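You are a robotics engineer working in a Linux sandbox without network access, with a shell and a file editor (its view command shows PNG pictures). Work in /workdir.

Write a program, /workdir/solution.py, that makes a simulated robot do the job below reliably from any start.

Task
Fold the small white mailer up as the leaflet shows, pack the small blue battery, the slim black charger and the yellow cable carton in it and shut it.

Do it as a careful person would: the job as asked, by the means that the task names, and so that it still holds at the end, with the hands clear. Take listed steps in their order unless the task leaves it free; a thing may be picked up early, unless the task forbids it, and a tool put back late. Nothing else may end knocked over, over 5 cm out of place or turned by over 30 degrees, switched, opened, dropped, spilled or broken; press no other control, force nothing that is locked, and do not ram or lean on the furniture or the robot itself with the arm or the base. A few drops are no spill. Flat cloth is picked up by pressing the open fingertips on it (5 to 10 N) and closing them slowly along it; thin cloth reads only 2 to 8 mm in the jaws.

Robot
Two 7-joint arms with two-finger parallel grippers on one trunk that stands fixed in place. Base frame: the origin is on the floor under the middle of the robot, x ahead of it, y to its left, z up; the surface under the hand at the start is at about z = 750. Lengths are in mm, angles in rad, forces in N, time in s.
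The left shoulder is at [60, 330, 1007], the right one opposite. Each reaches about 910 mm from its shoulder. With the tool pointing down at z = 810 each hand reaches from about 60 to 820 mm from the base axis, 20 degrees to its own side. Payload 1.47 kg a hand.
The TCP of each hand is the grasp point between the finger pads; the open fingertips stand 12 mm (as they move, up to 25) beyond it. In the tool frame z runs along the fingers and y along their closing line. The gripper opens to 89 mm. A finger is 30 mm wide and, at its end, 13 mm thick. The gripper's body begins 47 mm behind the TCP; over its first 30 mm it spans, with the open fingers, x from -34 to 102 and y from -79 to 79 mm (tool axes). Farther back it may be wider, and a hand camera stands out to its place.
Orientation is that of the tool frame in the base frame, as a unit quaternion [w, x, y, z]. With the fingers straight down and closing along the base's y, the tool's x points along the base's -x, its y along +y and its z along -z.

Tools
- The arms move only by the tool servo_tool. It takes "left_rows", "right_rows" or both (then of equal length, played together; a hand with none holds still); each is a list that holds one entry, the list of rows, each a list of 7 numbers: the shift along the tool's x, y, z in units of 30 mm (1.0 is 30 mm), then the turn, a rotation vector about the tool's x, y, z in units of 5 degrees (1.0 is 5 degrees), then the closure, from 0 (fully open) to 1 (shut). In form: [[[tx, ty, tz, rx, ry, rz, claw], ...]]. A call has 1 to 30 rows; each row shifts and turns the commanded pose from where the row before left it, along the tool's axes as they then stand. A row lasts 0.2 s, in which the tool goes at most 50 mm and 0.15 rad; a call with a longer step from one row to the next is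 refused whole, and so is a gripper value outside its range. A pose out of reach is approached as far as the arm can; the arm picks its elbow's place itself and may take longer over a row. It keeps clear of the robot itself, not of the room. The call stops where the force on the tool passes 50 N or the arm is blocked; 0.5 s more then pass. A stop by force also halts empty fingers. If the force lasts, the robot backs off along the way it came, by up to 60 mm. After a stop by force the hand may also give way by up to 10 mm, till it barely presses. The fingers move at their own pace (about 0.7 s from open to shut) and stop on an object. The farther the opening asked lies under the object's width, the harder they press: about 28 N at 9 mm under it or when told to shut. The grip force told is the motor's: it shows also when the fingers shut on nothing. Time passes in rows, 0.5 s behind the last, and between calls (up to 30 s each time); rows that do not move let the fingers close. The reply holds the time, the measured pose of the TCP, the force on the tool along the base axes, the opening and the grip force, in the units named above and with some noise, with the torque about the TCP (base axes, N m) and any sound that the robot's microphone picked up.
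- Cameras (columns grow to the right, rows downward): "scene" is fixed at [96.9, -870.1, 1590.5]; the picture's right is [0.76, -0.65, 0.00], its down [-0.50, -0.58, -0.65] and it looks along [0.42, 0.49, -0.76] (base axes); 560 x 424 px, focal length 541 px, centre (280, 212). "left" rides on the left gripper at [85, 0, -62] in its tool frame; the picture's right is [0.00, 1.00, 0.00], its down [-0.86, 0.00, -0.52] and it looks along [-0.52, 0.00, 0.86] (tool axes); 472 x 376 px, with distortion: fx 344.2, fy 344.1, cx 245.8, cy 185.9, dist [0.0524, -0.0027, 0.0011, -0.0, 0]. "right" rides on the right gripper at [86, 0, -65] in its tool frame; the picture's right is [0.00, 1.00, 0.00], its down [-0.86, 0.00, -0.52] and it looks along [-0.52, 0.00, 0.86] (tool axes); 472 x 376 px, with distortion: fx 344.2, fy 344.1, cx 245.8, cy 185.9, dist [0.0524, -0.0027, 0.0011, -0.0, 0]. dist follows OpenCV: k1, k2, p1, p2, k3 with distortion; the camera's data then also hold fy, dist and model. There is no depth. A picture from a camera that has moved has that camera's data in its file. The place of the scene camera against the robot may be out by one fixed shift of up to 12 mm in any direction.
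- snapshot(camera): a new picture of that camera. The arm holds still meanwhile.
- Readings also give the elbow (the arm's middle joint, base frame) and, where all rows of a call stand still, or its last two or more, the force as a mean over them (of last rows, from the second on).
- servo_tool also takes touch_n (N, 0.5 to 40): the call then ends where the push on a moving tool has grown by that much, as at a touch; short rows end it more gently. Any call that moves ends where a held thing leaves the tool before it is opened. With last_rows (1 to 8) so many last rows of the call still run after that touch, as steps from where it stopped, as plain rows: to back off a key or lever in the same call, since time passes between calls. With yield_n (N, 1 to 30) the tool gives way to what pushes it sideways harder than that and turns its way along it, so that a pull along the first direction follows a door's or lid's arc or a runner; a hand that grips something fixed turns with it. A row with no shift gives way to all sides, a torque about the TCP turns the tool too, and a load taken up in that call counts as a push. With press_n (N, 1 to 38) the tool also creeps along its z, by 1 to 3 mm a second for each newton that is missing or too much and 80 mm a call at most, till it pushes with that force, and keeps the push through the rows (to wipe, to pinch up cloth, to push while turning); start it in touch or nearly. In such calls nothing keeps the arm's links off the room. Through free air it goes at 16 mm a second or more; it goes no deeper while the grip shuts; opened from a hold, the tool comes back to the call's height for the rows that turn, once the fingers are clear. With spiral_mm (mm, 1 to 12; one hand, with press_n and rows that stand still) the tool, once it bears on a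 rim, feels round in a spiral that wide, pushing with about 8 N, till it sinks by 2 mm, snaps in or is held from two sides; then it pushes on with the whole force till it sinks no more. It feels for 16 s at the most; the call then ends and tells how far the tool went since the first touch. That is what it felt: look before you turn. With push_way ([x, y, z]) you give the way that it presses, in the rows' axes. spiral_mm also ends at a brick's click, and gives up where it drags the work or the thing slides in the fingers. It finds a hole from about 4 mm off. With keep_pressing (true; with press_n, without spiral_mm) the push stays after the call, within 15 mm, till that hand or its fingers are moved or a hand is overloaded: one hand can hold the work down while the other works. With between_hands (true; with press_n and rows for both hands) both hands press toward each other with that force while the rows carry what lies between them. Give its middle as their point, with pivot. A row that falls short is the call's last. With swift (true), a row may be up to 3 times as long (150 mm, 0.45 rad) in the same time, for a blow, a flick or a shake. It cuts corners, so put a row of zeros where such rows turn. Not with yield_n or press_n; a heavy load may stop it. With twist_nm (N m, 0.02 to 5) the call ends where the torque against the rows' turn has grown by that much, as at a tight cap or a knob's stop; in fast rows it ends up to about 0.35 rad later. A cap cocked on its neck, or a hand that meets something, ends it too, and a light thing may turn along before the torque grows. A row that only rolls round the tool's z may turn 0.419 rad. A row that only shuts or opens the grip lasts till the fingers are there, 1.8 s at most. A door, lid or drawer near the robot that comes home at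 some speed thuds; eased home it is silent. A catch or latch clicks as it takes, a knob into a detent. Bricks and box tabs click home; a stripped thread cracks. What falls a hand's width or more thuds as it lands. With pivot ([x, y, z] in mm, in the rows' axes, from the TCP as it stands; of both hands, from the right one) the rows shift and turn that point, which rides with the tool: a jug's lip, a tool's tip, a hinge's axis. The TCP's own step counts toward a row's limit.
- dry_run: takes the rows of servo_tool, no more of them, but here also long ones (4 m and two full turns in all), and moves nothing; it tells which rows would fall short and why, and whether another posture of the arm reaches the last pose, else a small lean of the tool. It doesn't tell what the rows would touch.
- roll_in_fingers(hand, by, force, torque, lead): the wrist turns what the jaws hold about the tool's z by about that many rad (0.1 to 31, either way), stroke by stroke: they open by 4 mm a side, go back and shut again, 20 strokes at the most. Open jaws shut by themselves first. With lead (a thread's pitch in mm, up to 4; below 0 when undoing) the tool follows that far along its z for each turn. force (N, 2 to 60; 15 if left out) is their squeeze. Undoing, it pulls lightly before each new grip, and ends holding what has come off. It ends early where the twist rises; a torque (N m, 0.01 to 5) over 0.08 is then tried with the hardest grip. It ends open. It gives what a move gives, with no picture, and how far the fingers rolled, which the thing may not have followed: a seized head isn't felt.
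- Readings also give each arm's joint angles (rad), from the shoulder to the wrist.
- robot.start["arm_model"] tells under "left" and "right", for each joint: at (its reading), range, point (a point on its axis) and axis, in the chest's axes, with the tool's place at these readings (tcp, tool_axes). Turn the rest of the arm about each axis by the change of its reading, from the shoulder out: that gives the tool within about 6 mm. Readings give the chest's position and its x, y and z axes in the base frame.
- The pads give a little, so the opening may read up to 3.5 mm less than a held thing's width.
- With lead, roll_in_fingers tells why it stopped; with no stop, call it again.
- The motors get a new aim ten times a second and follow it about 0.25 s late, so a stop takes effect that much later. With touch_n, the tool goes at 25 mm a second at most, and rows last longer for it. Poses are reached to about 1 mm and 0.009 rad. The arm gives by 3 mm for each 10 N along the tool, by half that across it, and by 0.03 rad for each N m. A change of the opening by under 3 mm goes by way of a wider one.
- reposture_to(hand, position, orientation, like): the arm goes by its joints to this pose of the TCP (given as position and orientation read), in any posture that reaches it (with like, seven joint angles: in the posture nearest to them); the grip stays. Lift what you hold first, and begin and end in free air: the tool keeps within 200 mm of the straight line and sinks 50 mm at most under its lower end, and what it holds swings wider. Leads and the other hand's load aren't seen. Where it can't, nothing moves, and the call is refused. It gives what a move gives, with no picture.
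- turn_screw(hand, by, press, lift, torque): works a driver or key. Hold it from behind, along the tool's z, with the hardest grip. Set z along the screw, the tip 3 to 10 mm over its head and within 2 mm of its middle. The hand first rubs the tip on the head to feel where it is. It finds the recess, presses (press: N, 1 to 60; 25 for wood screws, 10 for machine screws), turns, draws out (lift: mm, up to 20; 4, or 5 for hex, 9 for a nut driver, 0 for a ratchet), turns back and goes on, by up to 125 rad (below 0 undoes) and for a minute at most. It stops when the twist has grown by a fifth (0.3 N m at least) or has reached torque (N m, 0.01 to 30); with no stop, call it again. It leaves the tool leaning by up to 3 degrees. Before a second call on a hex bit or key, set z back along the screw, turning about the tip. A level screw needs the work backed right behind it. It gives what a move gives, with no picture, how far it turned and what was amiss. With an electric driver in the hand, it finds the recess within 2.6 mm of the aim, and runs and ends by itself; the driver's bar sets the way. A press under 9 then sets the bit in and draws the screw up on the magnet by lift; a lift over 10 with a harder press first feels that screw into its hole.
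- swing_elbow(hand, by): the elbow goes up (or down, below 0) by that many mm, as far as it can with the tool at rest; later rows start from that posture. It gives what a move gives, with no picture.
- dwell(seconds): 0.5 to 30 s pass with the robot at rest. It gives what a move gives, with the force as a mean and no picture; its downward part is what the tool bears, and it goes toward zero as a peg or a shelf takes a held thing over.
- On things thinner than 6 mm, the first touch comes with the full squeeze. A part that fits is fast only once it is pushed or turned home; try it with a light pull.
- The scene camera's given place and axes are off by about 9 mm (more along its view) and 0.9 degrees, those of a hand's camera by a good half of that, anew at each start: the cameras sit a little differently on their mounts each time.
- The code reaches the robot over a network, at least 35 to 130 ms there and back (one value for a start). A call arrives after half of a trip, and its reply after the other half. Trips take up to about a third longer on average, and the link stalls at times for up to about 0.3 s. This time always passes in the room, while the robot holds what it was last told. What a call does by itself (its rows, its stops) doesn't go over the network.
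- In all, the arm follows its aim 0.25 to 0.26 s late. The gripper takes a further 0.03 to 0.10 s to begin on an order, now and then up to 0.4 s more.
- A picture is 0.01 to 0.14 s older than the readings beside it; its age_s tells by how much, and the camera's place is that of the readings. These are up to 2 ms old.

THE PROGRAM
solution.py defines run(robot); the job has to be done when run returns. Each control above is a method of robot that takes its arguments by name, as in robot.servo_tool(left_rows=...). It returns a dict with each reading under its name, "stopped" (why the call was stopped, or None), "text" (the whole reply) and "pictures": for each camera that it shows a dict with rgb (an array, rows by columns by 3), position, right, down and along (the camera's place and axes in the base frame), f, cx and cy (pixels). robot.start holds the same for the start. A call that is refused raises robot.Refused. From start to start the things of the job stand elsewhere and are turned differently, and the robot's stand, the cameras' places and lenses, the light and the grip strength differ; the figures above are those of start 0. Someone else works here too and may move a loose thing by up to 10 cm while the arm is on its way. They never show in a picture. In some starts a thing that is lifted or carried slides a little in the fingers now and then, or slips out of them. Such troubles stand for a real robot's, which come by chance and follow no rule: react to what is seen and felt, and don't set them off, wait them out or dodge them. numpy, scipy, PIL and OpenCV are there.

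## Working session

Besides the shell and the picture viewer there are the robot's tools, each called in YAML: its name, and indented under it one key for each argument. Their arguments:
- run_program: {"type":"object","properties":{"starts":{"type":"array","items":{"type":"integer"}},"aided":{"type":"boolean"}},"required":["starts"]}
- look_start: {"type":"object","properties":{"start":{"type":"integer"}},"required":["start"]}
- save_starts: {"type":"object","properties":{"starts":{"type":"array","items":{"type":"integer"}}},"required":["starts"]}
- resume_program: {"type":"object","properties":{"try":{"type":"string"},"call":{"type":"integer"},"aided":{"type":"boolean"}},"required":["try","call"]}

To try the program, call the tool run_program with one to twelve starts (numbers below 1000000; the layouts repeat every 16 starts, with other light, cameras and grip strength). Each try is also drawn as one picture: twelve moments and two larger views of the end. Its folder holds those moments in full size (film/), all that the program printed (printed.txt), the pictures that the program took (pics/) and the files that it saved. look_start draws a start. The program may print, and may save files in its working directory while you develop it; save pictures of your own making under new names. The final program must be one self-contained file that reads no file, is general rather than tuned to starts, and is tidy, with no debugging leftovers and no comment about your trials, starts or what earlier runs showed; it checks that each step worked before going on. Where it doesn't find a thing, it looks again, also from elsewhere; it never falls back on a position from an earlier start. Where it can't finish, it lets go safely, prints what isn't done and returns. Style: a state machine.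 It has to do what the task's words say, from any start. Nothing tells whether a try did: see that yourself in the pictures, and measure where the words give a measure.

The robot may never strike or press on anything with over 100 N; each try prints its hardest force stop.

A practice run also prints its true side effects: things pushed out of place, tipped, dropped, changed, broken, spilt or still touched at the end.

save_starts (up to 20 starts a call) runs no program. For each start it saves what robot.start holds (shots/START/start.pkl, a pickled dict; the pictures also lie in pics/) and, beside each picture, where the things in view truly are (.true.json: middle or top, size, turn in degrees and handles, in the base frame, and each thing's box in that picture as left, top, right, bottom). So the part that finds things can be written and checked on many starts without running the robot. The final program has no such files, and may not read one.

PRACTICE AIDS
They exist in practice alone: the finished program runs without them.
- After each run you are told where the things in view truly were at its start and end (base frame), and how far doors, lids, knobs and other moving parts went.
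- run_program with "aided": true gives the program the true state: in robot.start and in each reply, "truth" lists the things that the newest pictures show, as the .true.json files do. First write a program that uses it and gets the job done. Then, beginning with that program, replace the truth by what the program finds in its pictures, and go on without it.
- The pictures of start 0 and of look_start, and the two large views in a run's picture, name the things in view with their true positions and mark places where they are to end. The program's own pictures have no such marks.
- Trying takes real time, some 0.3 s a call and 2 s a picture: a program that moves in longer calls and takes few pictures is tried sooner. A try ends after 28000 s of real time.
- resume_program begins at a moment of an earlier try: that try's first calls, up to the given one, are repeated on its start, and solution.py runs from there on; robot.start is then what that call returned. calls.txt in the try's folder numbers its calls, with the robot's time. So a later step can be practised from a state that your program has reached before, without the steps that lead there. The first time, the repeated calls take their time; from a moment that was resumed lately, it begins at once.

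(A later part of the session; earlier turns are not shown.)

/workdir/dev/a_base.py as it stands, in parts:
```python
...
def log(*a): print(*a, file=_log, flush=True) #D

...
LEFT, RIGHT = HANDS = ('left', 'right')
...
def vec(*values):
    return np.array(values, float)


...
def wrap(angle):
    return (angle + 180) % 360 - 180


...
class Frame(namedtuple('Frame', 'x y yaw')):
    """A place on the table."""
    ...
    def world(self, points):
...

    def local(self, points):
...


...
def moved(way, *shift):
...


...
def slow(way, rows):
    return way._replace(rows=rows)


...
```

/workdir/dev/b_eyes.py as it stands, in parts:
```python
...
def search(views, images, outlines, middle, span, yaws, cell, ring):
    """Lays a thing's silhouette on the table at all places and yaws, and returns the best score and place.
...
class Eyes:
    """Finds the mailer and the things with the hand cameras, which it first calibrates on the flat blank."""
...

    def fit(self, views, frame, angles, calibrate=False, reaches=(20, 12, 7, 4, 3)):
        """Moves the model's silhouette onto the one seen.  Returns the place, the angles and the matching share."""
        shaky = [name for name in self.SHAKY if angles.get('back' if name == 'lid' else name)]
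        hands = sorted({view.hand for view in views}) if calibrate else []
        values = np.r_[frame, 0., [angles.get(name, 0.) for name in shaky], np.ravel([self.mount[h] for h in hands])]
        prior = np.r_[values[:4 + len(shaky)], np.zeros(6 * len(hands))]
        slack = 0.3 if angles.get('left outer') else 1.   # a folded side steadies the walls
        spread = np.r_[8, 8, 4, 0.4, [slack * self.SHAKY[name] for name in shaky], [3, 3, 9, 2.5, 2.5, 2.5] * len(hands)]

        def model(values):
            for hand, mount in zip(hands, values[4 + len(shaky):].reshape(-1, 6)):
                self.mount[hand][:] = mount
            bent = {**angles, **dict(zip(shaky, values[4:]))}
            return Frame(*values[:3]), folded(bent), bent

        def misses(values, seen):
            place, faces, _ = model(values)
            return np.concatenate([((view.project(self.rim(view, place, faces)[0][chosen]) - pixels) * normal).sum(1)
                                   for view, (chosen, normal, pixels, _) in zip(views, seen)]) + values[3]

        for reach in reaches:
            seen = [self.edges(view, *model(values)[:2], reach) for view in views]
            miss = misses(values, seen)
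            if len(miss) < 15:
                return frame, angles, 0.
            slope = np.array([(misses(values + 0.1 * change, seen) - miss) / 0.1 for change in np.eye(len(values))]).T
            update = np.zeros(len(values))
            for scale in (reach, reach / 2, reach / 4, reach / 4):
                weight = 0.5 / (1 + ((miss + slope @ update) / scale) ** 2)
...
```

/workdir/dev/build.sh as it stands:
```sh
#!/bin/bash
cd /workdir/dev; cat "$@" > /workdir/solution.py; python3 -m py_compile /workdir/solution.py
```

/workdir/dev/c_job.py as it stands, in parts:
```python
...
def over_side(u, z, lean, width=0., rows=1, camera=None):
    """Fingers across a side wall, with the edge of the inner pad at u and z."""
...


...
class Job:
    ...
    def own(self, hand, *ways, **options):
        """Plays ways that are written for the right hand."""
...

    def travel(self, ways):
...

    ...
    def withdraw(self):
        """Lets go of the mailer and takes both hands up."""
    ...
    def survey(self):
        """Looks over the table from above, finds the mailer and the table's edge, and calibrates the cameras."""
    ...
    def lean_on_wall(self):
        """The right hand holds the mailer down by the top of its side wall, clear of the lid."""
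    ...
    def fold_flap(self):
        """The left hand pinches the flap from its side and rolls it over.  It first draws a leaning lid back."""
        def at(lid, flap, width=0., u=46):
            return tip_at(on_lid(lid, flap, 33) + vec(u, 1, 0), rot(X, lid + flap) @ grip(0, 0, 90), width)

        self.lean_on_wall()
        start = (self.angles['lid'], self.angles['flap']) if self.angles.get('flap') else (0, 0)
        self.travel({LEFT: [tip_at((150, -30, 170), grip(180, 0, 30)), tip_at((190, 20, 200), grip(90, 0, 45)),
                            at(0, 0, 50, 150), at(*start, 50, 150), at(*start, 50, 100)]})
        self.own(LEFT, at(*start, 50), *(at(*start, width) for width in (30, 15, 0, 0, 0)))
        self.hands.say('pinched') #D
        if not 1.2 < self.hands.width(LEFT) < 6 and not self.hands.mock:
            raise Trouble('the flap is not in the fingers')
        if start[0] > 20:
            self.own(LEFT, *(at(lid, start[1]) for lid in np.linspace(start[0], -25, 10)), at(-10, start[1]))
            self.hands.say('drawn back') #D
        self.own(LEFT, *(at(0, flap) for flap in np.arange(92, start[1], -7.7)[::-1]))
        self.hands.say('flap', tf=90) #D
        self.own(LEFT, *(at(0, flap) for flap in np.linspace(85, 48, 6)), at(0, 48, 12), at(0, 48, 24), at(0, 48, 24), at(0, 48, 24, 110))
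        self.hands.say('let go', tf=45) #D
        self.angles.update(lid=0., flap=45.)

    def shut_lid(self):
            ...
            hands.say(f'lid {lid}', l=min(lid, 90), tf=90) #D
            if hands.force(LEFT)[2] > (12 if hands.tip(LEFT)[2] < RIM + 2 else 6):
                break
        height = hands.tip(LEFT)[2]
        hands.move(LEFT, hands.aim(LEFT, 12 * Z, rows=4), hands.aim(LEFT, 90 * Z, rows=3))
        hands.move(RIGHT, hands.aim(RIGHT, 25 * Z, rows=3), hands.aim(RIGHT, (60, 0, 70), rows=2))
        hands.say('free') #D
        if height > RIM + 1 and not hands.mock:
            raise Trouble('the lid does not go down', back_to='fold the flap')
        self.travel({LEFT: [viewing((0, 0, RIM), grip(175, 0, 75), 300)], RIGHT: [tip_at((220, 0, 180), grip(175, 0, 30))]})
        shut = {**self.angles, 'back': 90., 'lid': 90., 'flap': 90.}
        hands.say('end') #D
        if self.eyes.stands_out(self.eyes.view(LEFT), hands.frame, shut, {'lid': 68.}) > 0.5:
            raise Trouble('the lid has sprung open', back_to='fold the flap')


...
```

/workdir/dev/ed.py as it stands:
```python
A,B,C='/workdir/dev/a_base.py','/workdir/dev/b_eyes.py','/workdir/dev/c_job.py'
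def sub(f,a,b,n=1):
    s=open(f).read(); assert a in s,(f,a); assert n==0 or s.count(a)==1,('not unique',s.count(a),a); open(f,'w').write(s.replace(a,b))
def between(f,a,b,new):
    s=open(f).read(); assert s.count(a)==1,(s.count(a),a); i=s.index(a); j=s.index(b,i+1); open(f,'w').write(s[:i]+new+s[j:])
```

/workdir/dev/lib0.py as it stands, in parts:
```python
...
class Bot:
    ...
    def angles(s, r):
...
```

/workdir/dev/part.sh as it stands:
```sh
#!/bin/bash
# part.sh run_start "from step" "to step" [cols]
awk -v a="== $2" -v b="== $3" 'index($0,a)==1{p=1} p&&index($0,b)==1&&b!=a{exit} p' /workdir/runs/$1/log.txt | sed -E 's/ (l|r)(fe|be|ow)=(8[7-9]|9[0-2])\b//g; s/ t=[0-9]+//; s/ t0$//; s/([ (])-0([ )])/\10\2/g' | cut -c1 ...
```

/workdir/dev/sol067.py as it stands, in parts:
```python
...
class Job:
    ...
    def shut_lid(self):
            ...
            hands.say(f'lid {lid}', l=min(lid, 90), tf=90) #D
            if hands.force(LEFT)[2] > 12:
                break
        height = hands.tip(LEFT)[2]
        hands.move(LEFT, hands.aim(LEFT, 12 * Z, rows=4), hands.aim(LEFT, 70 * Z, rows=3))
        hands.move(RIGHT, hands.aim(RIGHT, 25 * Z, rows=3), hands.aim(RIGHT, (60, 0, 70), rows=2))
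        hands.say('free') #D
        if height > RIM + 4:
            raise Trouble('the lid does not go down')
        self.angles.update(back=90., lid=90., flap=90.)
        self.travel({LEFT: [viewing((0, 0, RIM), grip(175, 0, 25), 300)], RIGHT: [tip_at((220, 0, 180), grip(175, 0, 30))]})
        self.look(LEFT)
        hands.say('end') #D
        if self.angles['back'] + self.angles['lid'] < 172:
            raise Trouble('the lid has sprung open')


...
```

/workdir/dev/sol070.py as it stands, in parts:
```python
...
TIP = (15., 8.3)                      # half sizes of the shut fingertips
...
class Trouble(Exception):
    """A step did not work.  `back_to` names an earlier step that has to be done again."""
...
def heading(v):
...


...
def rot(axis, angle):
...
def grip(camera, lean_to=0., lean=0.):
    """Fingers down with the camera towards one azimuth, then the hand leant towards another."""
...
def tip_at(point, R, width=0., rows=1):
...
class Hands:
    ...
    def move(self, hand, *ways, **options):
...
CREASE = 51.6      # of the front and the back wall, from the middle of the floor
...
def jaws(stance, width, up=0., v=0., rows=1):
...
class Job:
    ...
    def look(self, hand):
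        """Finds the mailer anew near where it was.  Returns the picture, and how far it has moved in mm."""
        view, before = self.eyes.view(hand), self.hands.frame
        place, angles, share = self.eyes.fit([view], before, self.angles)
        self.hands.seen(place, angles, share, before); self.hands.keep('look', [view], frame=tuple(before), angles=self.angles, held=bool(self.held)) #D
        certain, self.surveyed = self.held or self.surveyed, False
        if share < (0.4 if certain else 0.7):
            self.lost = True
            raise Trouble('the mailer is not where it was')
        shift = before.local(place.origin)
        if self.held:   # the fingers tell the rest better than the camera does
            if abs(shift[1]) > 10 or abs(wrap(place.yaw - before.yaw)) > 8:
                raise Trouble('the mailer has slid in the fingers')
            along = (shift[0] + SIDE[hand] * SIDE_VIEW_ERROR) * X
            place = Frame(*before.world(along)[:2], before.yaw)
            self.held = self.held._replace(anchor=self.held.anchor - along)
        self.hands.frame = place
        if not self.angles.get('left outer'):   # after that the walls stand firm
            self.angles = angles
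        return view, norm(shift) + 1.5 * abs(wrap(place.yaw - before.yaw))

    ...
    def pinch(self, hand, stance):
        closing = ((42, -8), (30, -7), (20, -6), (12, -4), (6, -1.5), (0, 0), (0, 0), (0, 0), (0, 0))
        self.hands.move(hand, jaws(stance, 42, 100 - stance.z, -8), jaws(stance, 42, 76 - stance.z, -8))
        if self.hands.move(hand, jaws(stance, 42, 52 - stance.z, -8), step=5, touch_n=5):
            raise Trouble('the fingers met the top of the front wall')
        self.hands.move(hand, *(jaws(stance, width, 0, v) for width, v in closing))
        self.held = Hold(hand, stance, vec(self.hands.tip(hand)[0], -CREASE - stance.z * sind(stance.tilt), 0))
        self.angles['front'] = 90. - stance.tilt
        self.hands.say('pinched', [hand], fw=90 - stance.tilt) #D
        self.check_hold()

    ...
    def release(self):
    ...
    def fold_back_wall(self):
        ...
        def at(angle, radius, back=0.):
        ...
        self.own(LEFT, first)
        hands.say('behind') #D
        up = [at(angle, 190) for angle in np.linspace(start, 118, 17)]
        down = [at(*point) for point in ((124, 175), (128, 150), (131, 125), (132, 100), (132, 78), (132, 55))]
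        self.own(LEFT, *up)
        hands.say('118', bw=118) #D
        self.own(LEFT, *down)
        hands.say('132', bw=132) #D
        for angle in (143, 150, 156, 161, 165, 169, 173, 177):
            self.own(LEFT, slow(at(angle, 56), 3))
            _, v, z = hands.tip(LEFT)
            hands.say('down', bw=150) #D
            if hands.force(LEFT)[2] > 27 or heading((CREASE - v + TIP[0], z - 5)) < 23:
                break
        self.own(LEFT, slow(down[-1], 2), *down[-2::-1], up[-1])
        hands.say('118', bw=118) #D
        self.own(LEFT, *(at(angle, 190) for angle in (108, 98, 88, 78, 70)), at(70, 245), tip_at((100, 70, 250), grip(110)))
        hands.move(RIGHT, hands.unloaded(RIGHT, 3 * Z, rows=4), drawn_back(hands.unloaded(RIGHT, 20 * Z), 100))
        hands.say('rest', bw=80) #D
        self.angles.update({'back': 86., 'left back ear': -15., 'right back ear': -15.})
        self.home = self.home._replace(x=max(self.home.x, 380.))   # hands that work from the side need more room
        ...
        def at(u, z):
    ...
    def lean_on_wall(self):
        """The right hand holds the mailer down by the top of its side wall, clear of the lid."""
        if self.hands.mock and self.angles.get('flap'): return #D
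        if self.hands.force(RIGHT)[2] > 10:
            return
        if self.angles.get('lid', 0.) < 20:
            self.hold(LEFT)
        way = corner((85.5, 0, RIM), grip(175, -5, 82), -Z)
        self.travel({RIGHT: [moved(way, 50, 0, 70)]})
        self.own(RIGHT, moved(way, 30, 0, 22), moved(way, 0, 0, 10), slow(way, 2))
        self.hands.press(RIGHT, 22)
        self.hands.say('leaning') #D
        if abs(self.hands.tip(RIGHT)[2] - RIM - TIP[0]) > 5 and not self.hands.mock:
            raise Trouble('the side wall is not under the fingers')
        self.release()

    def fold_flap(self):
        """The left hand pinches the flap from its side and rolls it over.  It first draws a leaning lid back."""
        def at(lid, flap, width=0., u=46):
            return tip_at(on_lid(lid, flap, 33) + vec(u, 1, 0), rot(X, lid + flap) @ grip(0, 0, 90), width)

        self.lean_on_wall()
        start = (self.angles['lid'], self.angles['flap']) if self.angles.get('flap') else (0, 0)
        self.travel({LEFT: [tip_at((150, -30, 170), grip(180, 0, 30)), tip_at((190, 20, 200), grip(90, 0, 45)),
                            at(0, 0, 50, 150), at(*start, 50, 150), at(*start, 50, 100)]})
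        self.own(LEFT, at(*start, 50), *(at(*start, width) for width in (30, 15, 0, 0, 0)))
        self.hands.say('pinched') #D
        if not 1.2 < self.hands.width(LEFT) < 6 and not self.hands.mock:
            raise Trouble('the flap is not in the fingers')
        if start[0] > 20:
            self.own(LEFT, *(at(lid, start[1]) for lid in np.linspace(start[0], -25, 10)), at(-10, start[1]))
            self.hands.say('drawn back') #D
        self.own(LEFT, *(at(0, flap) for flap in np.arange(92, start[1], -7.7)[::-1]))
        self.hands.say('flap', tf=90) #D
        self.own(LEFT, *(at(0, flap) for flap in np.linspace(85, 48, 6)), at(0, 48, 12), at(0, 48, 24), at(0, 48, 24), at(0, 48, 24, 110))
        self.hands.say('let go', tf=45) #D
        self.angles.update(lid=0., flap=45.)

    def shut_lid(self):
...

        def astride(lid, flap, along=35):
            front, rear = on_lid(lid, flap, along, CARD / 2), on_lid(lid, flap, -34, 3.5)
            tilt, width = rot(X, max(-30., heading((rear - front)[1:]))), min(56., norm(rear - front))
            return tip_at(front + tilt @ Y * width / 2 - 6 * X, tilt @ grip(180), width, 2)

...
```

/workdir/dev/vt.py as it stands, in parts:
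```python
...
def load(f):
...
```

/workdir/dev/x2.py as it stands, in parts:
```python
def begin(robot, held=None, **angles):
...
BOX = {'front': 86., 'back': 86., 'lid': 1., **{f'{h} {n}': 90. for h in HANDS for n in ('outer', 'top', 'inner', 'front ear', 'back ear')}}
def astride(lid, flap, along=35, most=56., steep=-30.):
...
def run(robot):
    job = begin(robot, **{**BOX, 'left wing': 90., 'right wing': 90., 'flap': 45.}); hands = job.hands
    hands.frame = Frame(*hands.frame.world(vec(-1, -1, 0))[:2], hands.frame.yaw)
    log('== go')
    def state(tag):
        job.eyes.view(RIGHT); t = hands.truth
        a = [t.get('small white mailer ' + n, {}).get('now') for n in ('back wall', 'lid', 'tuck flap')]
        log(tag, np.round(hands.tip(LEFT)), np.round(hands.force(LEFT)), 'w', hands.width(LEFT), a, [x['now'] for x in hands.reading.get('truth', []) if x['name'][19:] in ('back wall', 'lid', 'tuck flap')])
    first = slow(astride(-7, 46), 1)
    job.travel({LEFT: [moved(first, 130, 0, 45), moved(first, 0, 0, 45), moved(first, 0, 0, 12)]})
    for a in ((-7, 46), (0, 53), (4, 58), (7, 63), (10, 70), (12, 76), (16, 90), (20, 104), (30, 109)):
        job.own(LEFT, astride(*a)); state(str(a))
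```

```bash
cd /workdir; grep "^(" runs/071_start59/log.txt | cut -c1-150
```

```text
(-7, 46) [  6.  70. 178.] [-0. -1.  2.] w 56.5 [84.0, -9.5, 46.4] [46.5, -9.5, 84.0]
(0, 53) [  6.  52. 171.] [ 1. -0. -0.] w 56.1 [84.0, -3.5, 45.3] [45.8, -3.8, 84.0]
(4, 58) [  6.  42. 169.] [1. 1. 2.] w 57.6 [84.0, 1.2, 42.6] [42.6, 1.2, 84.0]
(7, 63) [  6.  37. 167.] [-1.  1.  8.] w 59.6 [84.1, 3.6, 42.5] [42.5, 3.6, 84.1]
(10, 70) [  6.  33. 165.] [-2.  2. 15.] w 61.2 [84.1, 5.8, 42.6] [42.6, 5.8, 84.1]
(12, 76) [  6.  30. 163.] [-3.  2. 20.] w 63.3 [84.3, 7.2, 43.5] [43.5, 7.2, 84.3]
(16, 90) [  6.  25. 158.] [-3.  3. 26.] w 65.1 [84.6, 8.4, 49.5] [49.4, 8.4, 84.6]
(20, 104) [  7.  21. 150.] [-2.  4. 21.] w 63.5 [87.3, 6.1, 63.8] [63.7, 6.4, 87.1]
(30, 109) [  6.  10. 138.] [-2.  3. 16.] w 61.9 [91.2, 7.7, 75.5] [75.5, 7.7, 91.2]
```

```bash
cd /workdir && python3 - <<'E'
s=open('/workdir/dev/x2.py').read()
s=s.replace("""    first = slow(astride(-7, 46), 1)
    job.travel({LEFT: [moved(first, 130, 0, 45), moved(first, 0, 0, 45), moved(first, 0, 0, 12)]})
""","""    first = slow(astride(-7, 46, steep=-20), 1)
    job.travel({LEFT: [moved(first, 130, 0, 35)]})
    job.own(LEFT, moved(first, 0, 0, 35), moved(astride(-7, 46), 0, 0, 10))
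""").replace("vec(-1, -1, 0)","vec(-1, -5, 0)")
open('/workdir/dev/x2.py','w').write(s)
E
dev/build.sh a_base.py b_eyes.py c_job.py x2.py
```

```text
(no output)
```

resume_program:
  try: "070_start59"
  call: 334
  aided: true

```text
start 59: the program ran to its end; ended at 746 s after 22 calls; force stops 0; side effects: spares mailer lid is still touched; spares mailer flap is still touched; spares mailer right roll is still touched; picture: runs/072_start59/film.png
truly, at the start (base frame, mm): small white mailer middle [580.0, -80.0, 751.0], turned -83.0 degrees; small blue battery middle [708.0, 208.0, 759.0], turned 17.0 degrees; small white mailer inside top [584.0, -79.0, 753.0], turned -83.0 degrees; slim black charger middle [728.0, -272.0, 758.0], turned -133.0 degrees; yellow cable carton middle [795.0, -387.0, 758.0], turned -79.0 degrees; small white mailer left inner wall middle [555.0, 108.0, 751.0], turned to -0.0 degrees (shut 90.0, open 0.0); small white mailer left front ear middle [485.0, 17.0, 751.0], turned to -0.0 degrees (shut 90.0, open 0.0); small white mailer left wall top middle [560.0, 74.0, 751.0], turned to -0.0 degrees (shut 90.0, open 0.0); small white mailer left outer wall middle [564.0, 39.0, 751.0], turned to -0.0 degrees (shut 90.0, open 0.0); small white mailer right front ear middle [512.0, -197.0, 751.0], turned to -0.0 degrees (shut 90.0, open 0.0); red switch of the socket block middle [530.0, 355.0, 778.0], turned to -12.0 degrees (shut -12.0, open 12.0); small white mailer left back ear middle [647.0, 37.0, 751.0], turned to 0.0 degrees (shut 90.0, open 0.0); small white mailer front wall middle [498.0, -90.0, 751.0], turned to 0.0 degrees (shut 90.0, open 0.0); small white mailer right wall top middle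 [599.0, -233.0, 751.0], turned to -0.0 degrees (shut 90.0, open 0.0); small white mailer right inner wall middle [604.0, -267.0, 751.0], turned to -0.0 degrees (shut 90.0, open 0.0); small white mailer right outer wall middle [595.0, -199.0, 751.0], turned to -0.0 degrees (shut 90.0, open 0.0)
truly, at the end (base frame, mm): small white mailer middle [450.0, 6.0, 751.0], turned -89.0 degrees; small blue battery middle [454.0, 10.0, 762.0], turned 91.0 degrees; small white mailer inside top [454.0, 6.0, 753.0], turned -89.0 degrees; slim black charger middle [456.0, 62.0, 761.0], turned -89.0 degrees; yellow cable carton middle [451.0, -47.0, 761.0], turned -89.0 degrees; small white mailer tuck flap middle [433.0, 5.0, 883.0], turned to 106.5 degrees (shut 90.0, open 0.0); small white mailer right wall top middle [451.0, -80.0, 814.0], turned to 91.8 degrees (shut 90.0, open 0.0); small white mailer right lid wing middle [457.0, -71.0, 848.0], turned to 90.5 degrees (shut 90.0, open 0.0); small white mailer lid middle [477.0, 6.0, 859.0], turned to 26.5 degrees (shut 90.0, open 0.0); small white mailer right outer wall middle [451.0, -83.0, 783.0], turned to 89.5 degrees (shut 90.0, open 0.0); small white mailer right inner wall middle [451.0, -76.0, 784.0], turned to 87.5 degrees (shut 90.0, open 0.0); small white mailer right front ear middle [418.0, -80.0, 784.0], turned to 89.4 degrees (shut 90.0, open 0.0); small white mailer left lid wing middle [456.0, 83.0, 848.0], turned to 90.0 degrees (shut 90.0, open 0.0); small white mailer left wall top middle [449.0, 91.0, 815.0], turned to 89.9 degrees (shut 90.0, open 0.0); small white mailer back wall middle [501.0, 6.0, 783.0], turned to 91.2 degrees (shut 90.0, open 0.0); small white mailer front wall middle [395.0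, 5.0, 782.0], turned to 84.1 degrees (shut 90.0, open 0.0)
truly, parts that move: small white mailer left inner wall turns from 90 (shut) to 0 (open) degrees: -0 at the start, -0 to -0 on the way, -0 at the end; small white mailer left front ear turns from 90 (shut) to 0 (open) degrees: -0 at the start, -0 to -0 on the way, -0 at the end; small white mailer left wall top turns from 90 (shut) to 0 (open) degrees: -0 at the start, -0 to 90.2 on the way, 89.9 at the end; small white mailer left outer wall turns from 90 (shut) to 0 (open) degrees: -0 at the start, -0 to -0 on the way, -0 at the end; small white mailer right front ear turns from 90 (shut) to 0 (open) degrees: -0 at the start, -0 to 89.5 on the way, 89.4 at the end; red switch of the socket block turns from -12 (shut) to 12 (open) degrees: -12 at the start, -12 to -12 on the way, -12 at the end; small white mailer left back ear turns from 90 (shut) to 0 (open) degrees: 0 at the start, 0 to 0 on the way, 0 at the end; small white mailer front wall turns from 90 (shut) to 0 (open) degrees: 0 at the start, 0 to 84.1 on the way, 84.1 at the end
```

```bash
cd /workdir; grep "^(" runs/072_start59/log.txt | cut -c1-75
```

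```text
(-7, 46) [  7.  70. 177.] [0. 1. 1.] w 55.9 [84.1, 2.9, 48.4] [48.4, 2.9, 8
(0, 53) [  6.  52. 172.] [1. 1. 0.] w 55.9 [84.9, 8.6, 51.6] [51.6, 8.6, 84
(4, 58) [  6.  42. 166.] [-1.  1.  1.] w 55.9 [86.3, 9.5, 59.2] [59.2, 9.5,
(7, 63) [  7.  34. 161.] [-1.  1.  0.] w 55.9 [87.7, 10.3, 63.6] [63.6, 10.
(10, 70) [  7.  27. 156.] [ 2. -0.  3.] w 56.6 [89.5, 11.3, 68.4] [68.4, 11
(12, 76) [  6.  23. 151.] [2. 0. 2.] w 56.6 [90.1, 12.1, 73.8] [73.8, 12.2,
(16, 90) [  6.  16. 141.] [1. 1. 3.] w 53.1 [91.2, 14.0, 87.6] [87.6, 14.0,
(20, 104) [  7.  12. 133.] [ 0. -0.  3.] w 46.7 [91.2, 18.0, 102.2] [102.2,
(30, 109) [  7.   2. 124.] [-0.  0.  4.] w 44.8 [91.2, 26.5, 106.5] [106.5,
```

```bash
cd /workdir && PYTHONPATH=dev python3 - <<'E'
from ed import *
sub(C, """            raise Trouble('the side wall is not under the fingers')
        self.release()
""", """            raise Trouble('the side wall is not under the fingers')
        self.release()
        self.travel({LEFT: [tip_at((150, -30, 170), grip(180, 0, 30))]})
""")
sub(C, """        self.travel({LEFT: [tip_at((150, -30, 170), grip(180, 0, 30)), tip_at((190, 20, 200), grip(90, 0, 45)),
                            at(0, 0, 50, 150), at(*start, 50, 150), at(*start, 50, 100)]})""",
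"""        self.travel({LEFT: [tip_at((190, 20, 200), grip(90, 0, 45)), at(0, 0, 50, 150), at(*start, 50, 150), at(*start, 50, 100)]})""")
sub(C, "def astride(lid, flap, along=35):", "def astride(lid, flap, along=35, steepest=-30.):")
sub(C, "rot(X, max(-30., heading(", "rot(X, max(steepest, heading(")
sub(C, """        first = slow(astride(-7, 46), 1)
        self.travel({LEFT: [moved(first, 130, 0, 45), moved(first, 0, 0, 45), moved(first, 0, 0, 12)]})
""", """        above = moved(astride(-7, 46, steepest=-20.), 0, 0, 35)
        self.travel({LEFT: [moved(above, 130, 0, 0)]})
        self.own(LEFT, above, moved(astride(-7, 46), 0, 0, 10))
""")
E
f() { dev/part.sh $1 "$2" "$3" 150 | sed -E 's/ (liw|riw|lwt|rwt|lbe|rbe|lfe|rfe)=-?[0-9]+//g' | grep -B$4 -A$5 TROUBLE | grep -v "^==\|^edge\|^plan"; echo; }; f 070_start50 "break the" "carry" 2 0; f 070_start50 "fold the back" "fold the right" 3 1;  f 070_start50 "fold the right ears" "fold the left" 1 0; f 070_start50 "pack the batt" "fold the left w" 3 1; f 070_start53 "fold the right ears" "fold the left" 1 0
```

```text
   [40] look share 0.66 moved (-5.4 -1.3 -0.8) at [387.0, 46.0, 255.0] {'front': 85} err (-3.9 2.0 -1.0)
TROUBLE the mailer is not where it was

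   [87] look share 0.91 moved (-0.2 -0.5 0.0) at [348.0, 21.0, 270.0] {'front': 79, 'back': 18, 'lid': -1, 'tipped': 0} err (-0.1 0.9 0.5)
[89] behind l(10 291 54)F(0 -1 0) r(157 0 8)F(-1 -1 31) bw=18 fw=78 M(0 -1 2) y-1
   ODD 90 ['stopped in row 2 (right hand): the force on the tool passed its limit at 50 N (the readings are from after the stop); the commanded pose i
TROUBLE the arm stopped (stopped in row 2 (right hand): the force on the tool passed its limit at 50 N (the readings are from after the stop); the com
[90] trouble l(10 278 58)F(0 1 2) r(156 1 9)F(-1 -2 4) bw=20 fw=78 M(1 -5 1) y1

   [127] look share 0.53 moved (2.6 -3.7 0.7) at [340.0, 18.0, 272.0] {'front': 96, 'back': 88, 'lid': -9, 'tipped': 0} err (2.4 1.0 -0.3)
TROUBLE the mailer is not where it was

grasp small blue battery 42 -24
   [325] saw small blue battery 0.84 [581.0, 199.0, 66.0] err 0 0 0
TROUBLE the fingers met the top of the small blue battery
[327] trouble l(-164 210 21)F(0 1 0)w78.9 r(218 11 245)F(0 0 0) bw=86 M(2 -1 1) y-0
--
   [340] saw small blue battery 0.83 [640.0, 226.0, 68.0] err -1 0 -2
[343] gripped l(-190 266 9)F(0 -0 -1)w55.1 M(2 -1 1) y-0
   [346] look share 0.68 moved (2.3 -2.6 0.2) at [371.0, 33.0, -90.0] {'front': 88, 'back': 86, 'lid': -4, 'tipped': 0} err (0.5 -1.9 0.2)
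TROUBLE the mailer is not where it was
[350] trouble l(-192 266 8)F(0 -0 -2)w55.1 r(220 10 246)F(0 1 0) M(2 -1 1) y-0

   [90] look share 0.53 moved (2.0 -3.3 1.1) at [395.0, 14.0, 271.0] {'front': 96, 'back': 90, 'lid': -14, 'tipped': 0} err (1.5 0.6 0.1)
TROUBLE the mailer is not where it was
```

```bash
cd /workdir && cat dev/vs.py; grep -h "rest t=" runs/070_start53/log.txt | head -2 | cut -c1-200;  dev/build.sh a_base.py b_eyes.py c_job.py; python3 dev/vs.py 070_start50/look_127 070_start53/look_090 070_start50/look_040 070_start50/look_346 2>&1 | cut -c1-250
```

```text
"""vs.py names : overlays of look fits; green = edge found, red = expected but not found"""
import sys; exec(open('/workdir/dev/vt.py').read())
ims=[]
for f in sys.argv[1:]:
    d=load(f+'.pkl'); e=Eyes(None); v=d['views'][0]; e.mount[v.hand]=v.mount
    if d['angles'].get('back')==80: d['angles']['back']=86.
    pl,an,sh=e.fit([v],Frame(*d['frame']),d['angles']); im=overlay(v,None)
    P=v.project(e.rim(v,pl,folded(an))[0])
    s=e.edges(v,pl,folded(an),3)
    for q in P: cv2.circle(im,tuple(np.round(q).astype(int)),1,(255,120,0),-1)
    for q in P[e.expected]: cv2.circle(im,tuple(np.round(q).astype(int)),2,(0,0,255),-1)
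    for q in s[2]: cv2.circle(im,tuple(np.round(q).astype(int)),2,(0,255,0),-1)
    cv2.putText(im,f'{f[9:]} {sh:.2f}',(4,14),0,.5,(0,255,255),1); ims.append(im)
show(ims)
[36] rest t=80 l(-40 -101 79)F(0 0 0) r(13 37 83)F(-0 0 -1) fw=81 lfe=-11 rfe=-11 M(5 -1 2) y-1 t0
[83] rest t=166 l(-97 71 251)F(-0 -1 -0) r(196 3 121)F(-0 1 -0) bw=87 fw=72 rbe=-18 rfe=-11 M(1 -4 1) y1 t0
```

View /workdir/pics/a.png

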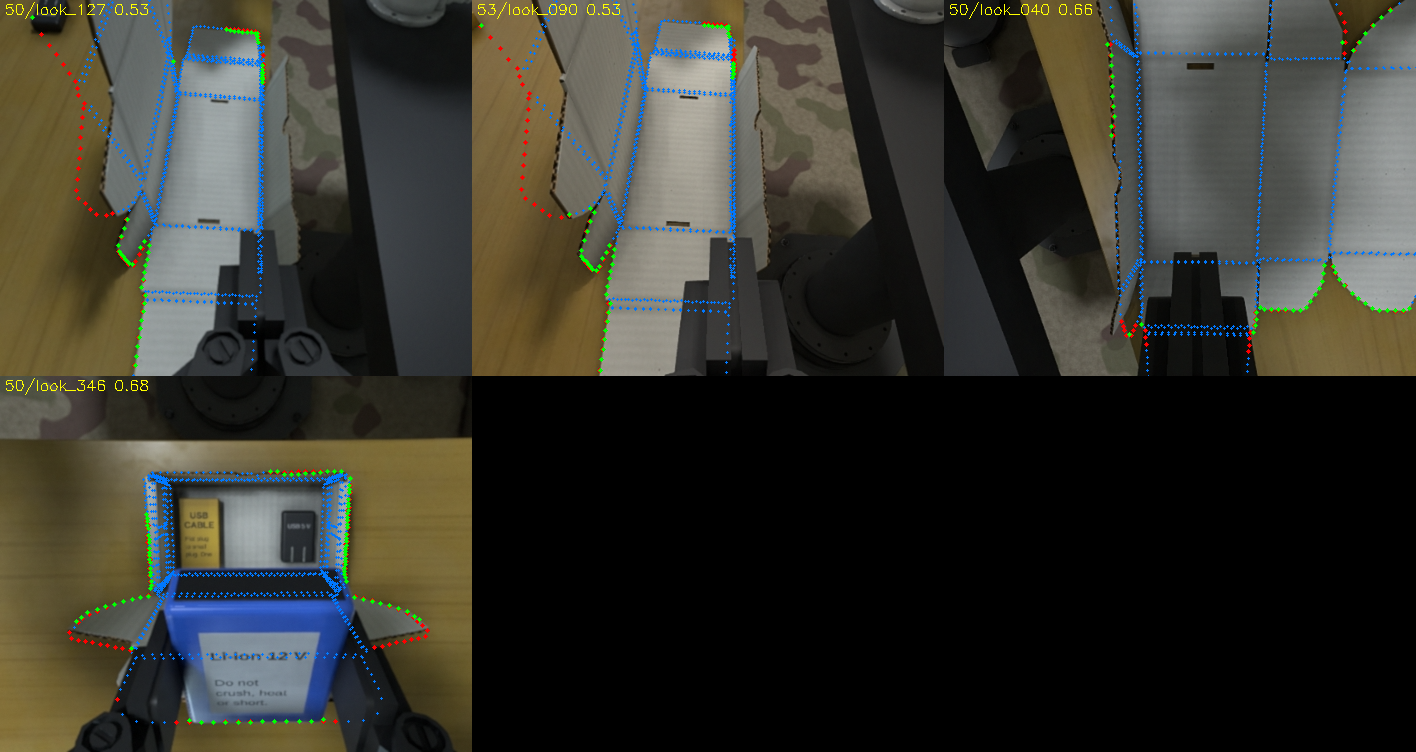

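```bash
cd /workdir && PYTHONPATH=dev python3 - <<'E'
from ed import *
sub(B, "def fit(self, views, frame, angles, calibrate=False, reaches=(20, 12, 7, 4, 3)):", "def fit(self, views, frame, angles, calibrate=False, firm=False):")
sub(B, "slack = 0.3 if angles.get('left outer') else 1.   # a folded side steadies the walls", "slack = 0.05 if firm else 0.3 if angles.get('left outer') else 1.   # a folded side steadies the walls")
sub(B, "for reach in reaches:", "for reach in (20, 12, 7, 4, 3):")
E
dev/build.sh a_base.py b_eyes.py c_job.py; cat > /tmp/vf.py <<'E'
import sys,glob,re; exec(open('/workdir/dev/vt.py').read())
n=0
for run in sorted(glob.glob('/workdir/runs/070*')):
    for m in re.finditer(r'\[(\d+)\] look share (0\.\d+)', open(run+'/log.txt').read()):
        n+=1
        f=f'{run[14:]}/look_{int(m[1]):03d}.pkl'
        if float(m[2])>0.78 or not glob.glob('/workdir/runs/'+f): continue
        d=load(f); e=Eyes(None); v=d['views'][0]; e.mount[v.hand]=v.mount
        t=d['truth']['small white mailer']; T=Frame(*t['centre'][:2],t['yaw']); o=''
        for firm in (False,True):
            pl,an,sh=e.fit([v],Frame(*d['frame']),d['angles'],firm=firm)
            o+=' | %.2f err %s %.0f f%.0f'%(sh,np.round(T.local(pl.origin)[:2]),wrap(pl.yaw-T.yaw),an.get('front',0))
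        print(f[9:-4],'held' if d['held'] else '',o, 'fw',d['truth'].get('small white mailer front wall',{}).get('now'))
print(n)
E
python3 /tmp/vf.py
```

```text
50/look_040   | 0.66 err [-4.  2.] -1 f85 | 0.60 err [-3.  2.] -1 f74 fw 83.2
50/look_060   | 0.75 err [-2.  2.] -1 f86 | 0.70 err [-4.  3.] -1 f85 fw 83.2
50/look_127   | 0.53 err [2. 1.] -0 f96 | 0.55 err [3. 1.] -0 f80 fw 70.0
50/look_178   | 0.78 err [-0.  0.] -0 f84 | 0.43 err [-3. -1.] 0 f76 fw 81.4
50/look_236   | 0.78 err [-2. -0.] -0 f87 | 0.78 err [-3. -0.] -0 f86 fw 85.6
50/look_346   | 0.68 err [ 0. -2.] 0 f88 | 0.92 err [ 0. -1.] 0 f86 fw 85.7
51/look_098 held  | 0.78 err [-1.  2.] -0 f86 | 0.75 err [-1.  2.] -0 f85 fw 84.5
51/look_266   | 0.72 err [ 2. -4.] -0 f89 | 0.87 err [ 2. -1.] -0 f86 fw 85.7
52/look_098   | 0.77 err [ 3. -1.] 0 f96 | 0.85 err [ 3. -1.] 0 f79 fw 75.2
53/look_090   | 0.53 err [1. 1.] 0 f96 | 0.79 err [2. 0.] 0 f80 fw 72.3
53/look_190   | 0.78 err [-3. -2.] -0 f90 | 0.70 err [-3. -1.] -0 f86 fw 86.0
59/look_277   | 0.78 err [ 0. -3.] 0 f89 | 0.63 err [1. 0.] -1 f86 fw 85.7
61/look_102 held  | 0.76 err [-0.  2.] -0 f86 | 0.78 err [-0.  3.] -1 f85 fw 84.3
62/look_089   | 0.73 err [1. 1.] -0 f65 | 0.51 err [2. 1.] -0 f75 fw 59.0
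62/look_105   | 0.67 err [-9.  2.] 0 f60 | 0.00 err [ -1. -33.] -2 f76 fw 57.1
62/look_142   | 0.37 err [ 4. 20.] -7 f62 | 0.26 err [26. 19.] -6 f76 fw 57.1
286
```

```bash
cd /workdir && PYTHONPATH=dev python3 - <<'E'
from ed import *
sub(C, """        place, angles, share = self.eyes.fit([view], before, self.angles)
""", """        place, angles, share = self.eyes.fit([view], before, self.angles)
        if share < 0.8:   # a wall that is hard to see may have been taken for another edge
            place, angles, share = max((place, angles, share), self.eyes.fit([view], before, self.angles, firm=True), key=lambda fit: fit[2])
""")
sub(C, """        closing = ((42, -8), (30, -7), (20, -6), (12, -4), (6, -1.5), (0, 0), (0, 0), (0, 0), (0, 0))
        self.hands.move(hand, jaws(stance, 42, 100 - stance.z, -8), jaws(stance, 42, 76 - stance.z, -8))
        if self.hands.move(hand, jaws(stance, 42, 52 - stance.z, -8), step=5, touch_n=5):
            raise Trouble('the fingers met the top of the front wall')
        self.hands.move(hand, *(jaws(stance, width, 0, v) for width, v in closing))
""", """        more = np.interp(self.angles['front'], (55, 72), (12, 0))   # for a wall that leans further out
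        astride = [jaws(stance, 42 + 2 * more, z - stance.z, -8 - more) for z in (100, 76, 52 - more)]
        closing = ((42, -8), (30, -7), (20, -6), (12, -4), (6, -1.5), (0, 0), (0, 0), (0, 0), (0, 0))
        self.hands.move(hand, *astride[:2])
        if self.hands.move(hand, astride[2], step=5, touch_n=5):
            raise Trouble('the fingers met the top of the front wall')
        self.hands.move(hand, *(jaws(stance, width, 0, v) for width, v in closing))
""")
sub(C, "for angle in (143, 150, 156, 161, 165, 169, 173, 177):", "for angle in (143, 150, 156, 161, 165, 168, 171, 174, 177):")
sub(C, "heading((CREASE - v + TIP[0], z - 5)) < 23:", "heading((CREASE - v + TIP[0], z - 5)) < 24:")
E
dev/part.sh 070_start53 "fold the right side" "pack" 175 | sed -E 's/ (liw|lwt|lbe|lfe|fw|bw)=-?[0-9]+//g; s/ l\([^)]*\)F\([^)]*\)(w[0-9.]+)?//; s/ tabl\([^)]*\)//; s/ M\(.*y-?[0-9]+//' | grep -v "look\|pinched\|held\|released\|sq eased"; dev/part.sh 070_start61 "pack the charger" "pack the cable" 150 | grep -B4 -A3 TROUBLE | cut -c1-130
```

```text
== fold the right side cpu 49
[198] aloft r(253 -22 19)F(0 -1 -1) rfe=96 t2
[200] lifted r(194 -18 41)F(0 0 0) rfe=96
[202] raised r(91 -19 96)F(1 0 0) rfe=96
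[203] turned r(97 -11 98)F(0 -0 0) rfe=96
[204] opened r(73 -18 65)F(0 1 0)w47.9 rfe=96
[205] over r(66 -11 41)F(0 1 0)w47.9 rfe=96
[206] low r(71 -11 8)F(0 -1 0)w41.1 rfe=96
[208] squeezed r(84 -12 6)F(-2 0 1)w3.3 t0
[211] squeezed r(83 -12 8)F(-1 -1 4)w3.1 t0
[214] squeezed r(83 -12 7)F(-3 -1 0)w3.1 t0
TROUBLE the side wall was not in the fingers
[217] trouble r(83 -12 84)F(1 0 -1)w29.6
== fold the right side cpu 52
   stands out right outer 15973 10393.0 2.0
[237] aloft r(252 -19 17)F(1 0 -0) t10
[239] lifted r(195 -20 42)F(1 0 0) riw=7 row=24 rwt=8
[241] raised r(90 -20 95)F(1 0 0) riw=6 rwt=8
[242] turned r(98 -12 99)F(0 -0 1) riw=4 rwt=5
[243] opened r(72 -19 67)F(2 0 2)w48.0 riw=10 rwt=65
[244] over r(68 -12 43)F(-1 0 2)w48.6 riw=18 rwt=96
[245] low r(70 -12 9)F(0 1 2)w41.2 riw=53 rwt=97
[247] squeezed r(86 -12 10)F(3 -4 11)w9.3 riw=108 rwt=72 t0 tabr(81.9 2.6)
[250] squeezed r(86 -12 8)F(4 -1 5)w9.3 riw=102 rwt=78 t0 tabr(81.9 1.9)
   ODD 253 ['heard: click'] 
[253] squeezed r(85 -13 8)F(5 -5 10)w9.1 riw=100 rwt=81 t0 tabr(81.9 1.6)
[257] press r(86 -8 66)F(0 0 0) riw=98 rwt=81 t0 tabr(80.7 1.6)
[258] press r(85 -8 66)F(-1 -2 7) riw=98 rwt=81 t0 tabr(80.6 1.6)
[259] press r(84 -8 65)F(1 -6 14) riw=90 rwt=90 t0 tabr(80.6 0.5)
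grasp slim black charger 30 -135
   [226] saw slim black charger 0.86 [596.0, -144.0, 135.0] err -4 0 -1
[229] gripped r(103 221 6)F(0 -0 -1)w36.1 bw=86 lwt=88 riw=90 rwt=90 M(-1 -1 1) y-0
   POSTURE [  34.    7.    0.   98.   11.   92. -147.] [ 23.  -5.   6. 116.  12.  64. -66.]
TROUBLE the arm stopped (stopped (right hand): the held thing left the tool; the commanded pose is now the measured one)
[231] trouble l(-221 10 245)F(-1 0 -0) r(21 78 243)F(0 -0 0) bw=86 lwt=88 riw=90 rwt=90 M(-1 -1 1) y-0
== pack the charger cpu 55
   [237] saw small blue battery 0.87 [528.0, 149.0, 45.0] err 0 -2 0
```

```bash
cd /workdir && PYTHONPATH=dev python3 - <<'E'
from ed import *
sub(C, """        self.lean_on_wall()
        above = moved(""", """        if self.angles['lid'] > 20:
            self.fold_flap()
        self.lean_on_wall()
        above = moved(""")
sub(C, "raise Trouble('the lid does not go down', back_to='fold the flap')", "raise Trouble('the lid does not go down')")
sub(C, "raise Trouble('the lid has sprung open', back_to='fold the flap')", "raise Trouble('the lid has sprung open')")
s=open('/workdir/dev/x2.py').read()
s=s[:s.index('def astride(')]
s+='''def attempts(job, step, *args):
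    for _ in range(3):
        try:
            log('== go'); step(*args); log('DONE'); return
        except (Trouble, job.robot.Refused) as trouble:
            log('TROUBLE', trouble); job.hands.say('trouble'); job.withdraw()
            if job.lost: job.survey()

def mounts(job, run):
    job.eyes.mount['left'][:], job.eyes.mount['right'][:] = run

def run(robot):
    if robot.start['clock'] > 600:
        job = begin(robot, **{**BOX, 'left wing': 90., 'right wing': 90., 'flap': 45.}); hands = job.hands
        mounts(job, M59); job.edge = 380
        say, frame, count = hands.say, hands.frame, []
        def spoil(tag, *a, **k):
            say(tag, *a, **k)
            if tag == 'under' and not count: count.append(1); hands.frame = Frame(*frame.world(vec(0, -16, 0))[:2], frame.yaw)
            if tag == 'free': hands.frame = frame
        hands.say = spoil
        attempts(job, job.shut_lid)
    else:
        job = begin(robot, LEFT, **BOX); mounts(job, M60)
        job.own(RIGHT, over_side(45, 75, 8, 48, 3), over_side(50, 110, 8, 48, 3))
        job.withdraw(); job.hands.say('withdrawn')
        attempts(job, job.fold_side, RIGHT)
'''
import re
for n in (59,60):
    m=eval(re.search(r'edge \S+ (\{.*\})', open(f'/workdir/runs/070_start{n}/log.txt').read())[1])
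    s+=f"M{n} = {m['left']}, {m['right']}\n"
open('/workdir/dev/x2.py','w').write(s)
E
dev/build.sh a_base.py b_eyes.py c_job.py x2.py; dev/part.sh 070_start60 "fold the right side" pack 60 | grep " low \| over "
```

```text
[180] over l(-50 -53 8)F(1 1 10)w2.8 r(67 -11 43)F(-1 0 2)w4
[181] low l(-50 -53 8)F(1 2 11)w2.8 r(70 -11 9)F(-1 -1 3)w40
```

resume_program:
  try: "070_start59"
  call: 334
  aided: true

```text
start 59: the program ran to its end; ended at 823 s after 46 calls; force stops 0; side effects: none; picture: runs/073_start59/film.png
truly, at the start (base frame, mm): small white mailer middle [580.0, -80.0, 751.0], turned -83.0 degrees; small blue battery middle [708.0, 208.0, 759.0], turned 17.0 degrees; small white mailer inside top [584.0, -79.0, 753.0], turned -83.0 degrees; slim black charger middle [728.0, -272.0, 758.0], turned -133.0 degrees; yellow cable carton middle [795.0, -387.0, 758.0], turned -79.0 degrees; small white mailer left inner wall middle [555.0, 108.0, 751.0], turned to -0.0 degrees (shut 90.0, open 0.0); small white mailer left front ear middle [485.0, 17.0, 751.0], turned to -0.0 degrees (shut 90.0, open 0.0); small white mailer left wall top middle [560.0, 74.0, 751.0], turned to -0.0 degrees (shut 90.0, open 0.0); small white mailer left outer wall middle [564.0, 39.0, 751.0], turned to -0.0 degrees (shut 90.0, open 0.0); small white mailer right front ear middle [512.0, -197.0, 751.0], turned to -0.0 degrees (shut 90.0, open 0.0); red switch of the socket block middle [530.0, 355.0, 778.0], turned to -12.0 degrees (shut -12.0, open 12.0); small white mailer left back ear middle [647.0, 37.0, 751.0], turned to 0.0 degrees (shut 90.0, open 0.0); small white mailer front wall middle [498.0, -90.0, 751.0], turned to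 0.0 degrees (shut 90.0, open 0.0); small white mailer right wall top middle [599.0, -233.0, 751.0], turned to -0.0 degrees (shut 90.0, open 0.0); small white mailer right inner wall middle [604.0, -267.0, 751.0], turned to -0.0 degrees (shut 90.0, open 0.0); small white mailer right outer wall middle [595.0, -199.0, 751.0], turned to -0.0 degrees (shut 90.0, open 0.0)
truly, at the end (base frame, mm): small white mailer left wall top middle [447.0, 89.0, 815.0], turned to 88.8 degrees (shut 90.0, open 0.0); small white mailer left outer wall middle [447.0, 92.0, 783.0], turned to 89.5 degrees (shut 90.0, open 0.0); small white mailer left lid wing middle [454.0, 81.0, 789.0], turned to 89.4 degrees (shut 90.0, open 0.0); small white mailer left inner wall middle [447.0, 85.0, 784.0], turned to 90.5 degrees (shut 90.0, open 0.0); small white mailer left back ear middle [478.0, 88.0, 783.0], turned to 89.4 degrees (shut 90.0, open 0.0); small white mailer right wall top middle [444.0, -82.0, 814.0], turned to 94.9 degrees (shut 90.0, open 0.0); small white mailer lid middle [452.0, 4.0, 812.0], turned to 96.6 degrees (shut 90.0, open 0.0); small white mailer right outer wall middle [444.0, -85.0, 783.0], turned to 89.5 degrees (shut 90.0, open 0.0); small white mailer right back ear middle [475.0, -82.0, 783.0], turned to 89.4 degrees (shut 90.0, open 0.0); small white mailer right lid wing middle [451.0, -73.0, 789.0], turned to 90.5 degrees (shut 90.0, open 0.0); small white mailer right inner wall middle [444.0, -78.0, 783.0], turned to 84.4 degrees (shut 90.0, open 0.0); small white mailer right front ear middle [414.0, -81.0, 782.0], turned to 89.4 degrees (shut 90.0, open 0.0); small white mailer back wall middle [499.0, 3.0, 783.0], turned to 86.0 degrees (shut 90.0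, open 0.0); small white mailer tuck flap middle [400.0, 5.0, 782.0], turned to 82.4 degrees (shut 90.0, open 0.0); small white mailer front wall middle [393.0, 5.0, 783.0], turned to 88.1 degrees (shut 90.0, open 0.0); red switch of the socket block middle [530.0, 355.0, 778.0], turned to -12.0 degrees (shut -12.0, open 12.0)
truly, parts that move: small white mailer left inner wall turns from 90 (shut) to 0 (open) degrees: -0 at the start, -0 to 90.5 on the way, 90.5 at the end; small white mailer left front ear turns from 90 (shut) to 0 (open) degrees: -0 at the start, -0 to 89.4 on the way, 89.4 at the end; small white mailer left wall top turns from 90 (shut) to 0 (open) degrees: -0 at the start, -0 to 90.2 on the way, 88.8 at the end; small white mailer left outer wall turns from 90 (shut) to 0 (open) degrees: -0 at the start, -0 to 89.6 on the way, 89.5 at the end; small white mailer right front ear turns from 90 (shut) to 0 (open) degrees: -0 at the start, -0 to 89.5 on the way, 89.4 at the end; red switch of the socket block turns from -12 (shut) to 12 (open) degrees: -12 at the start, -12 to -12 on the way, -12 at the end; small white mailer left back ear turns from 90 (shut) to 0 (open) degrees: 0 at the start, 0 to 89.4 on the way, 89.4 at the end; small white mailer front wall turns from 90 (shut) to 0 (open) degrees: 0 at the start, 0 to 88.2 on the way, 88.1 at the end
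```

```bash
cd /workdir; dev/part.sh 073_start59 go zzz 200 | sed -E 's/ (liw|riw|lwt|rwt|lbe|rbe|lfe|rfe)=-?[0-9]+//g; s/ r\([^)]*\)F\([^)]*\)//' | cut -c1-130
```

```text
== go
[4] above l(7 71 187)F(0 1 0)w55.9 bw=84 fw=84 llw=90 rlw=90 tf=44 M(0 0 1) y0
[5] under l(7 3 124)F(1 0 2)w44.1 bw=91 llw=90 l=22 rlw=90 tf=114 M(0 0 1) y0
   ODD 6 ['stopped in row 4 (left hand): the held thing left the tool; the commanded pose is now the measured one'] 
[8] steered l(7 -26 78)F(0 -0 2)w39.3 fw=88 llw=90 l=75 rlw=90 tf=62 M(1 16 2) y0
[9] on top l(6 -7 81)F(0 -1 2) bw=91 fw=88 llw=90 l=78 rlw=90 tf=57 M(1 16 2) y0
[10] lid 84 l(6 -16 74)F(0 1 1) fw=88 llw=90 l=83 rlw=90 tf=56 M(1 16 2) y0
[11] lid 88 l(6 -17 71)F(-1 1 6) fw=88 llw=90 l=85 rlw=90 tf=43 M(1 16 1) y0
[13] free l(7 -18 157)F(1 0 1) fw=88 llw=90 l=48 rlw=90 tf=45 M(5 12 1) y-1
TROUBLE the lid does not go down
[13] trouble l(7 -34 157)F(1 0 1) fw=88 llw=90 l=48 rlw=90 tf=45 M(5 -4 1) y-1
== go
[22] leaning l(7 -30 228)F(-1 -1 0) bw=91 fw=88 llw=90 l=49 rlw=91 tf=45 M(1 -4 1) y-1
[26] pinched l(-46 -47 130)F(1 -1 1)w2.8 llw=90 l=46 rlw=91 tf=51 M(1 -4 1) y-1
[27] drawn back l(-43 49 182)F(5 -1 -8)w3.2 bw=85 llw=90 rlw=90 tf=48 M(0 -4 2) y-1
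[28] flap l(-45 20 163)F(0 -3 1)w3.2 bw=85 llw=90 l=12 rlw=90 tf=84 M(0 -3 1) y-2
[29] let go l(-111 32 187)F(0 -1 1)w23.9 bw=85 fw=88 llw=90 l=7 rlw=90 M(-1 -4 2) y-1
[31] above l(6 70 187)F(1 1 0)w56.2 bw=85 fw=88 llw=89 l=7 rlw=90 tf=45 M(-1 -4 2) y-1
[32] under l(6 2 124)F(0 -2 3)w45.3 bw=85 llw=89 l=39 rlw=90 tf=108 M(0 -4 1) y-1
[33] steered l(6 -28 79)F(0 -2 4)w40.2 fw=88 llw=89 l=77 rlw=90 tf=96 M(0 -4 1) y-1
[34] on top l(6 -8 79)F(1 0 1) bw=87 fw=88 llw=89 l=81 rlw=90 tf=96 M(0 -4 1) y-1
[35] lid 84 l(6 -18 74)F(1 1 2) bw=88 fw=88 l=85 rlw=90 tf=93 M(0 -4 1) y-1
[36] lid 88 l(6 -19 68)F(1 0 1) bw=88 fw=88 l=90 rlw=90 tf=89 M(0 -4 1) y-1
[37] lid 92 l(5 -19 64)F(0 -1 1) bw=88 fw=88 l=94 rlw=90 tf=85 M(0 -4 1) y-1
[38] lid 95 l(6 -19 63)F(-2 -2 8) bw=88 fw=88 l=94 rlw=90 tf=85 M(0 -4 1) y-1
[39] lid 98 l(6 -17 62)F(-6 -1 14) bw=86 fw=88 l=97 rlw=90 tf=82 M(0 -4 1) y-1
[41] free l(6 -19 144)F(1 0 -0) bw=86 fw=88 l=97 rlw=90 tf=82 M(2 -4 1) y-2
   POSTURE [   5.   -3.   -1.  140.   68.   64. -119.] [  17.   -3.  -13.  140.   67.   63. -119.]
[45] end l(-146 6 178)F(1 0 0) llw=89 l=97 rlw=90 M(2 -4 1) y-2
   stands out lid 648 37.0 590.0
DONE
```

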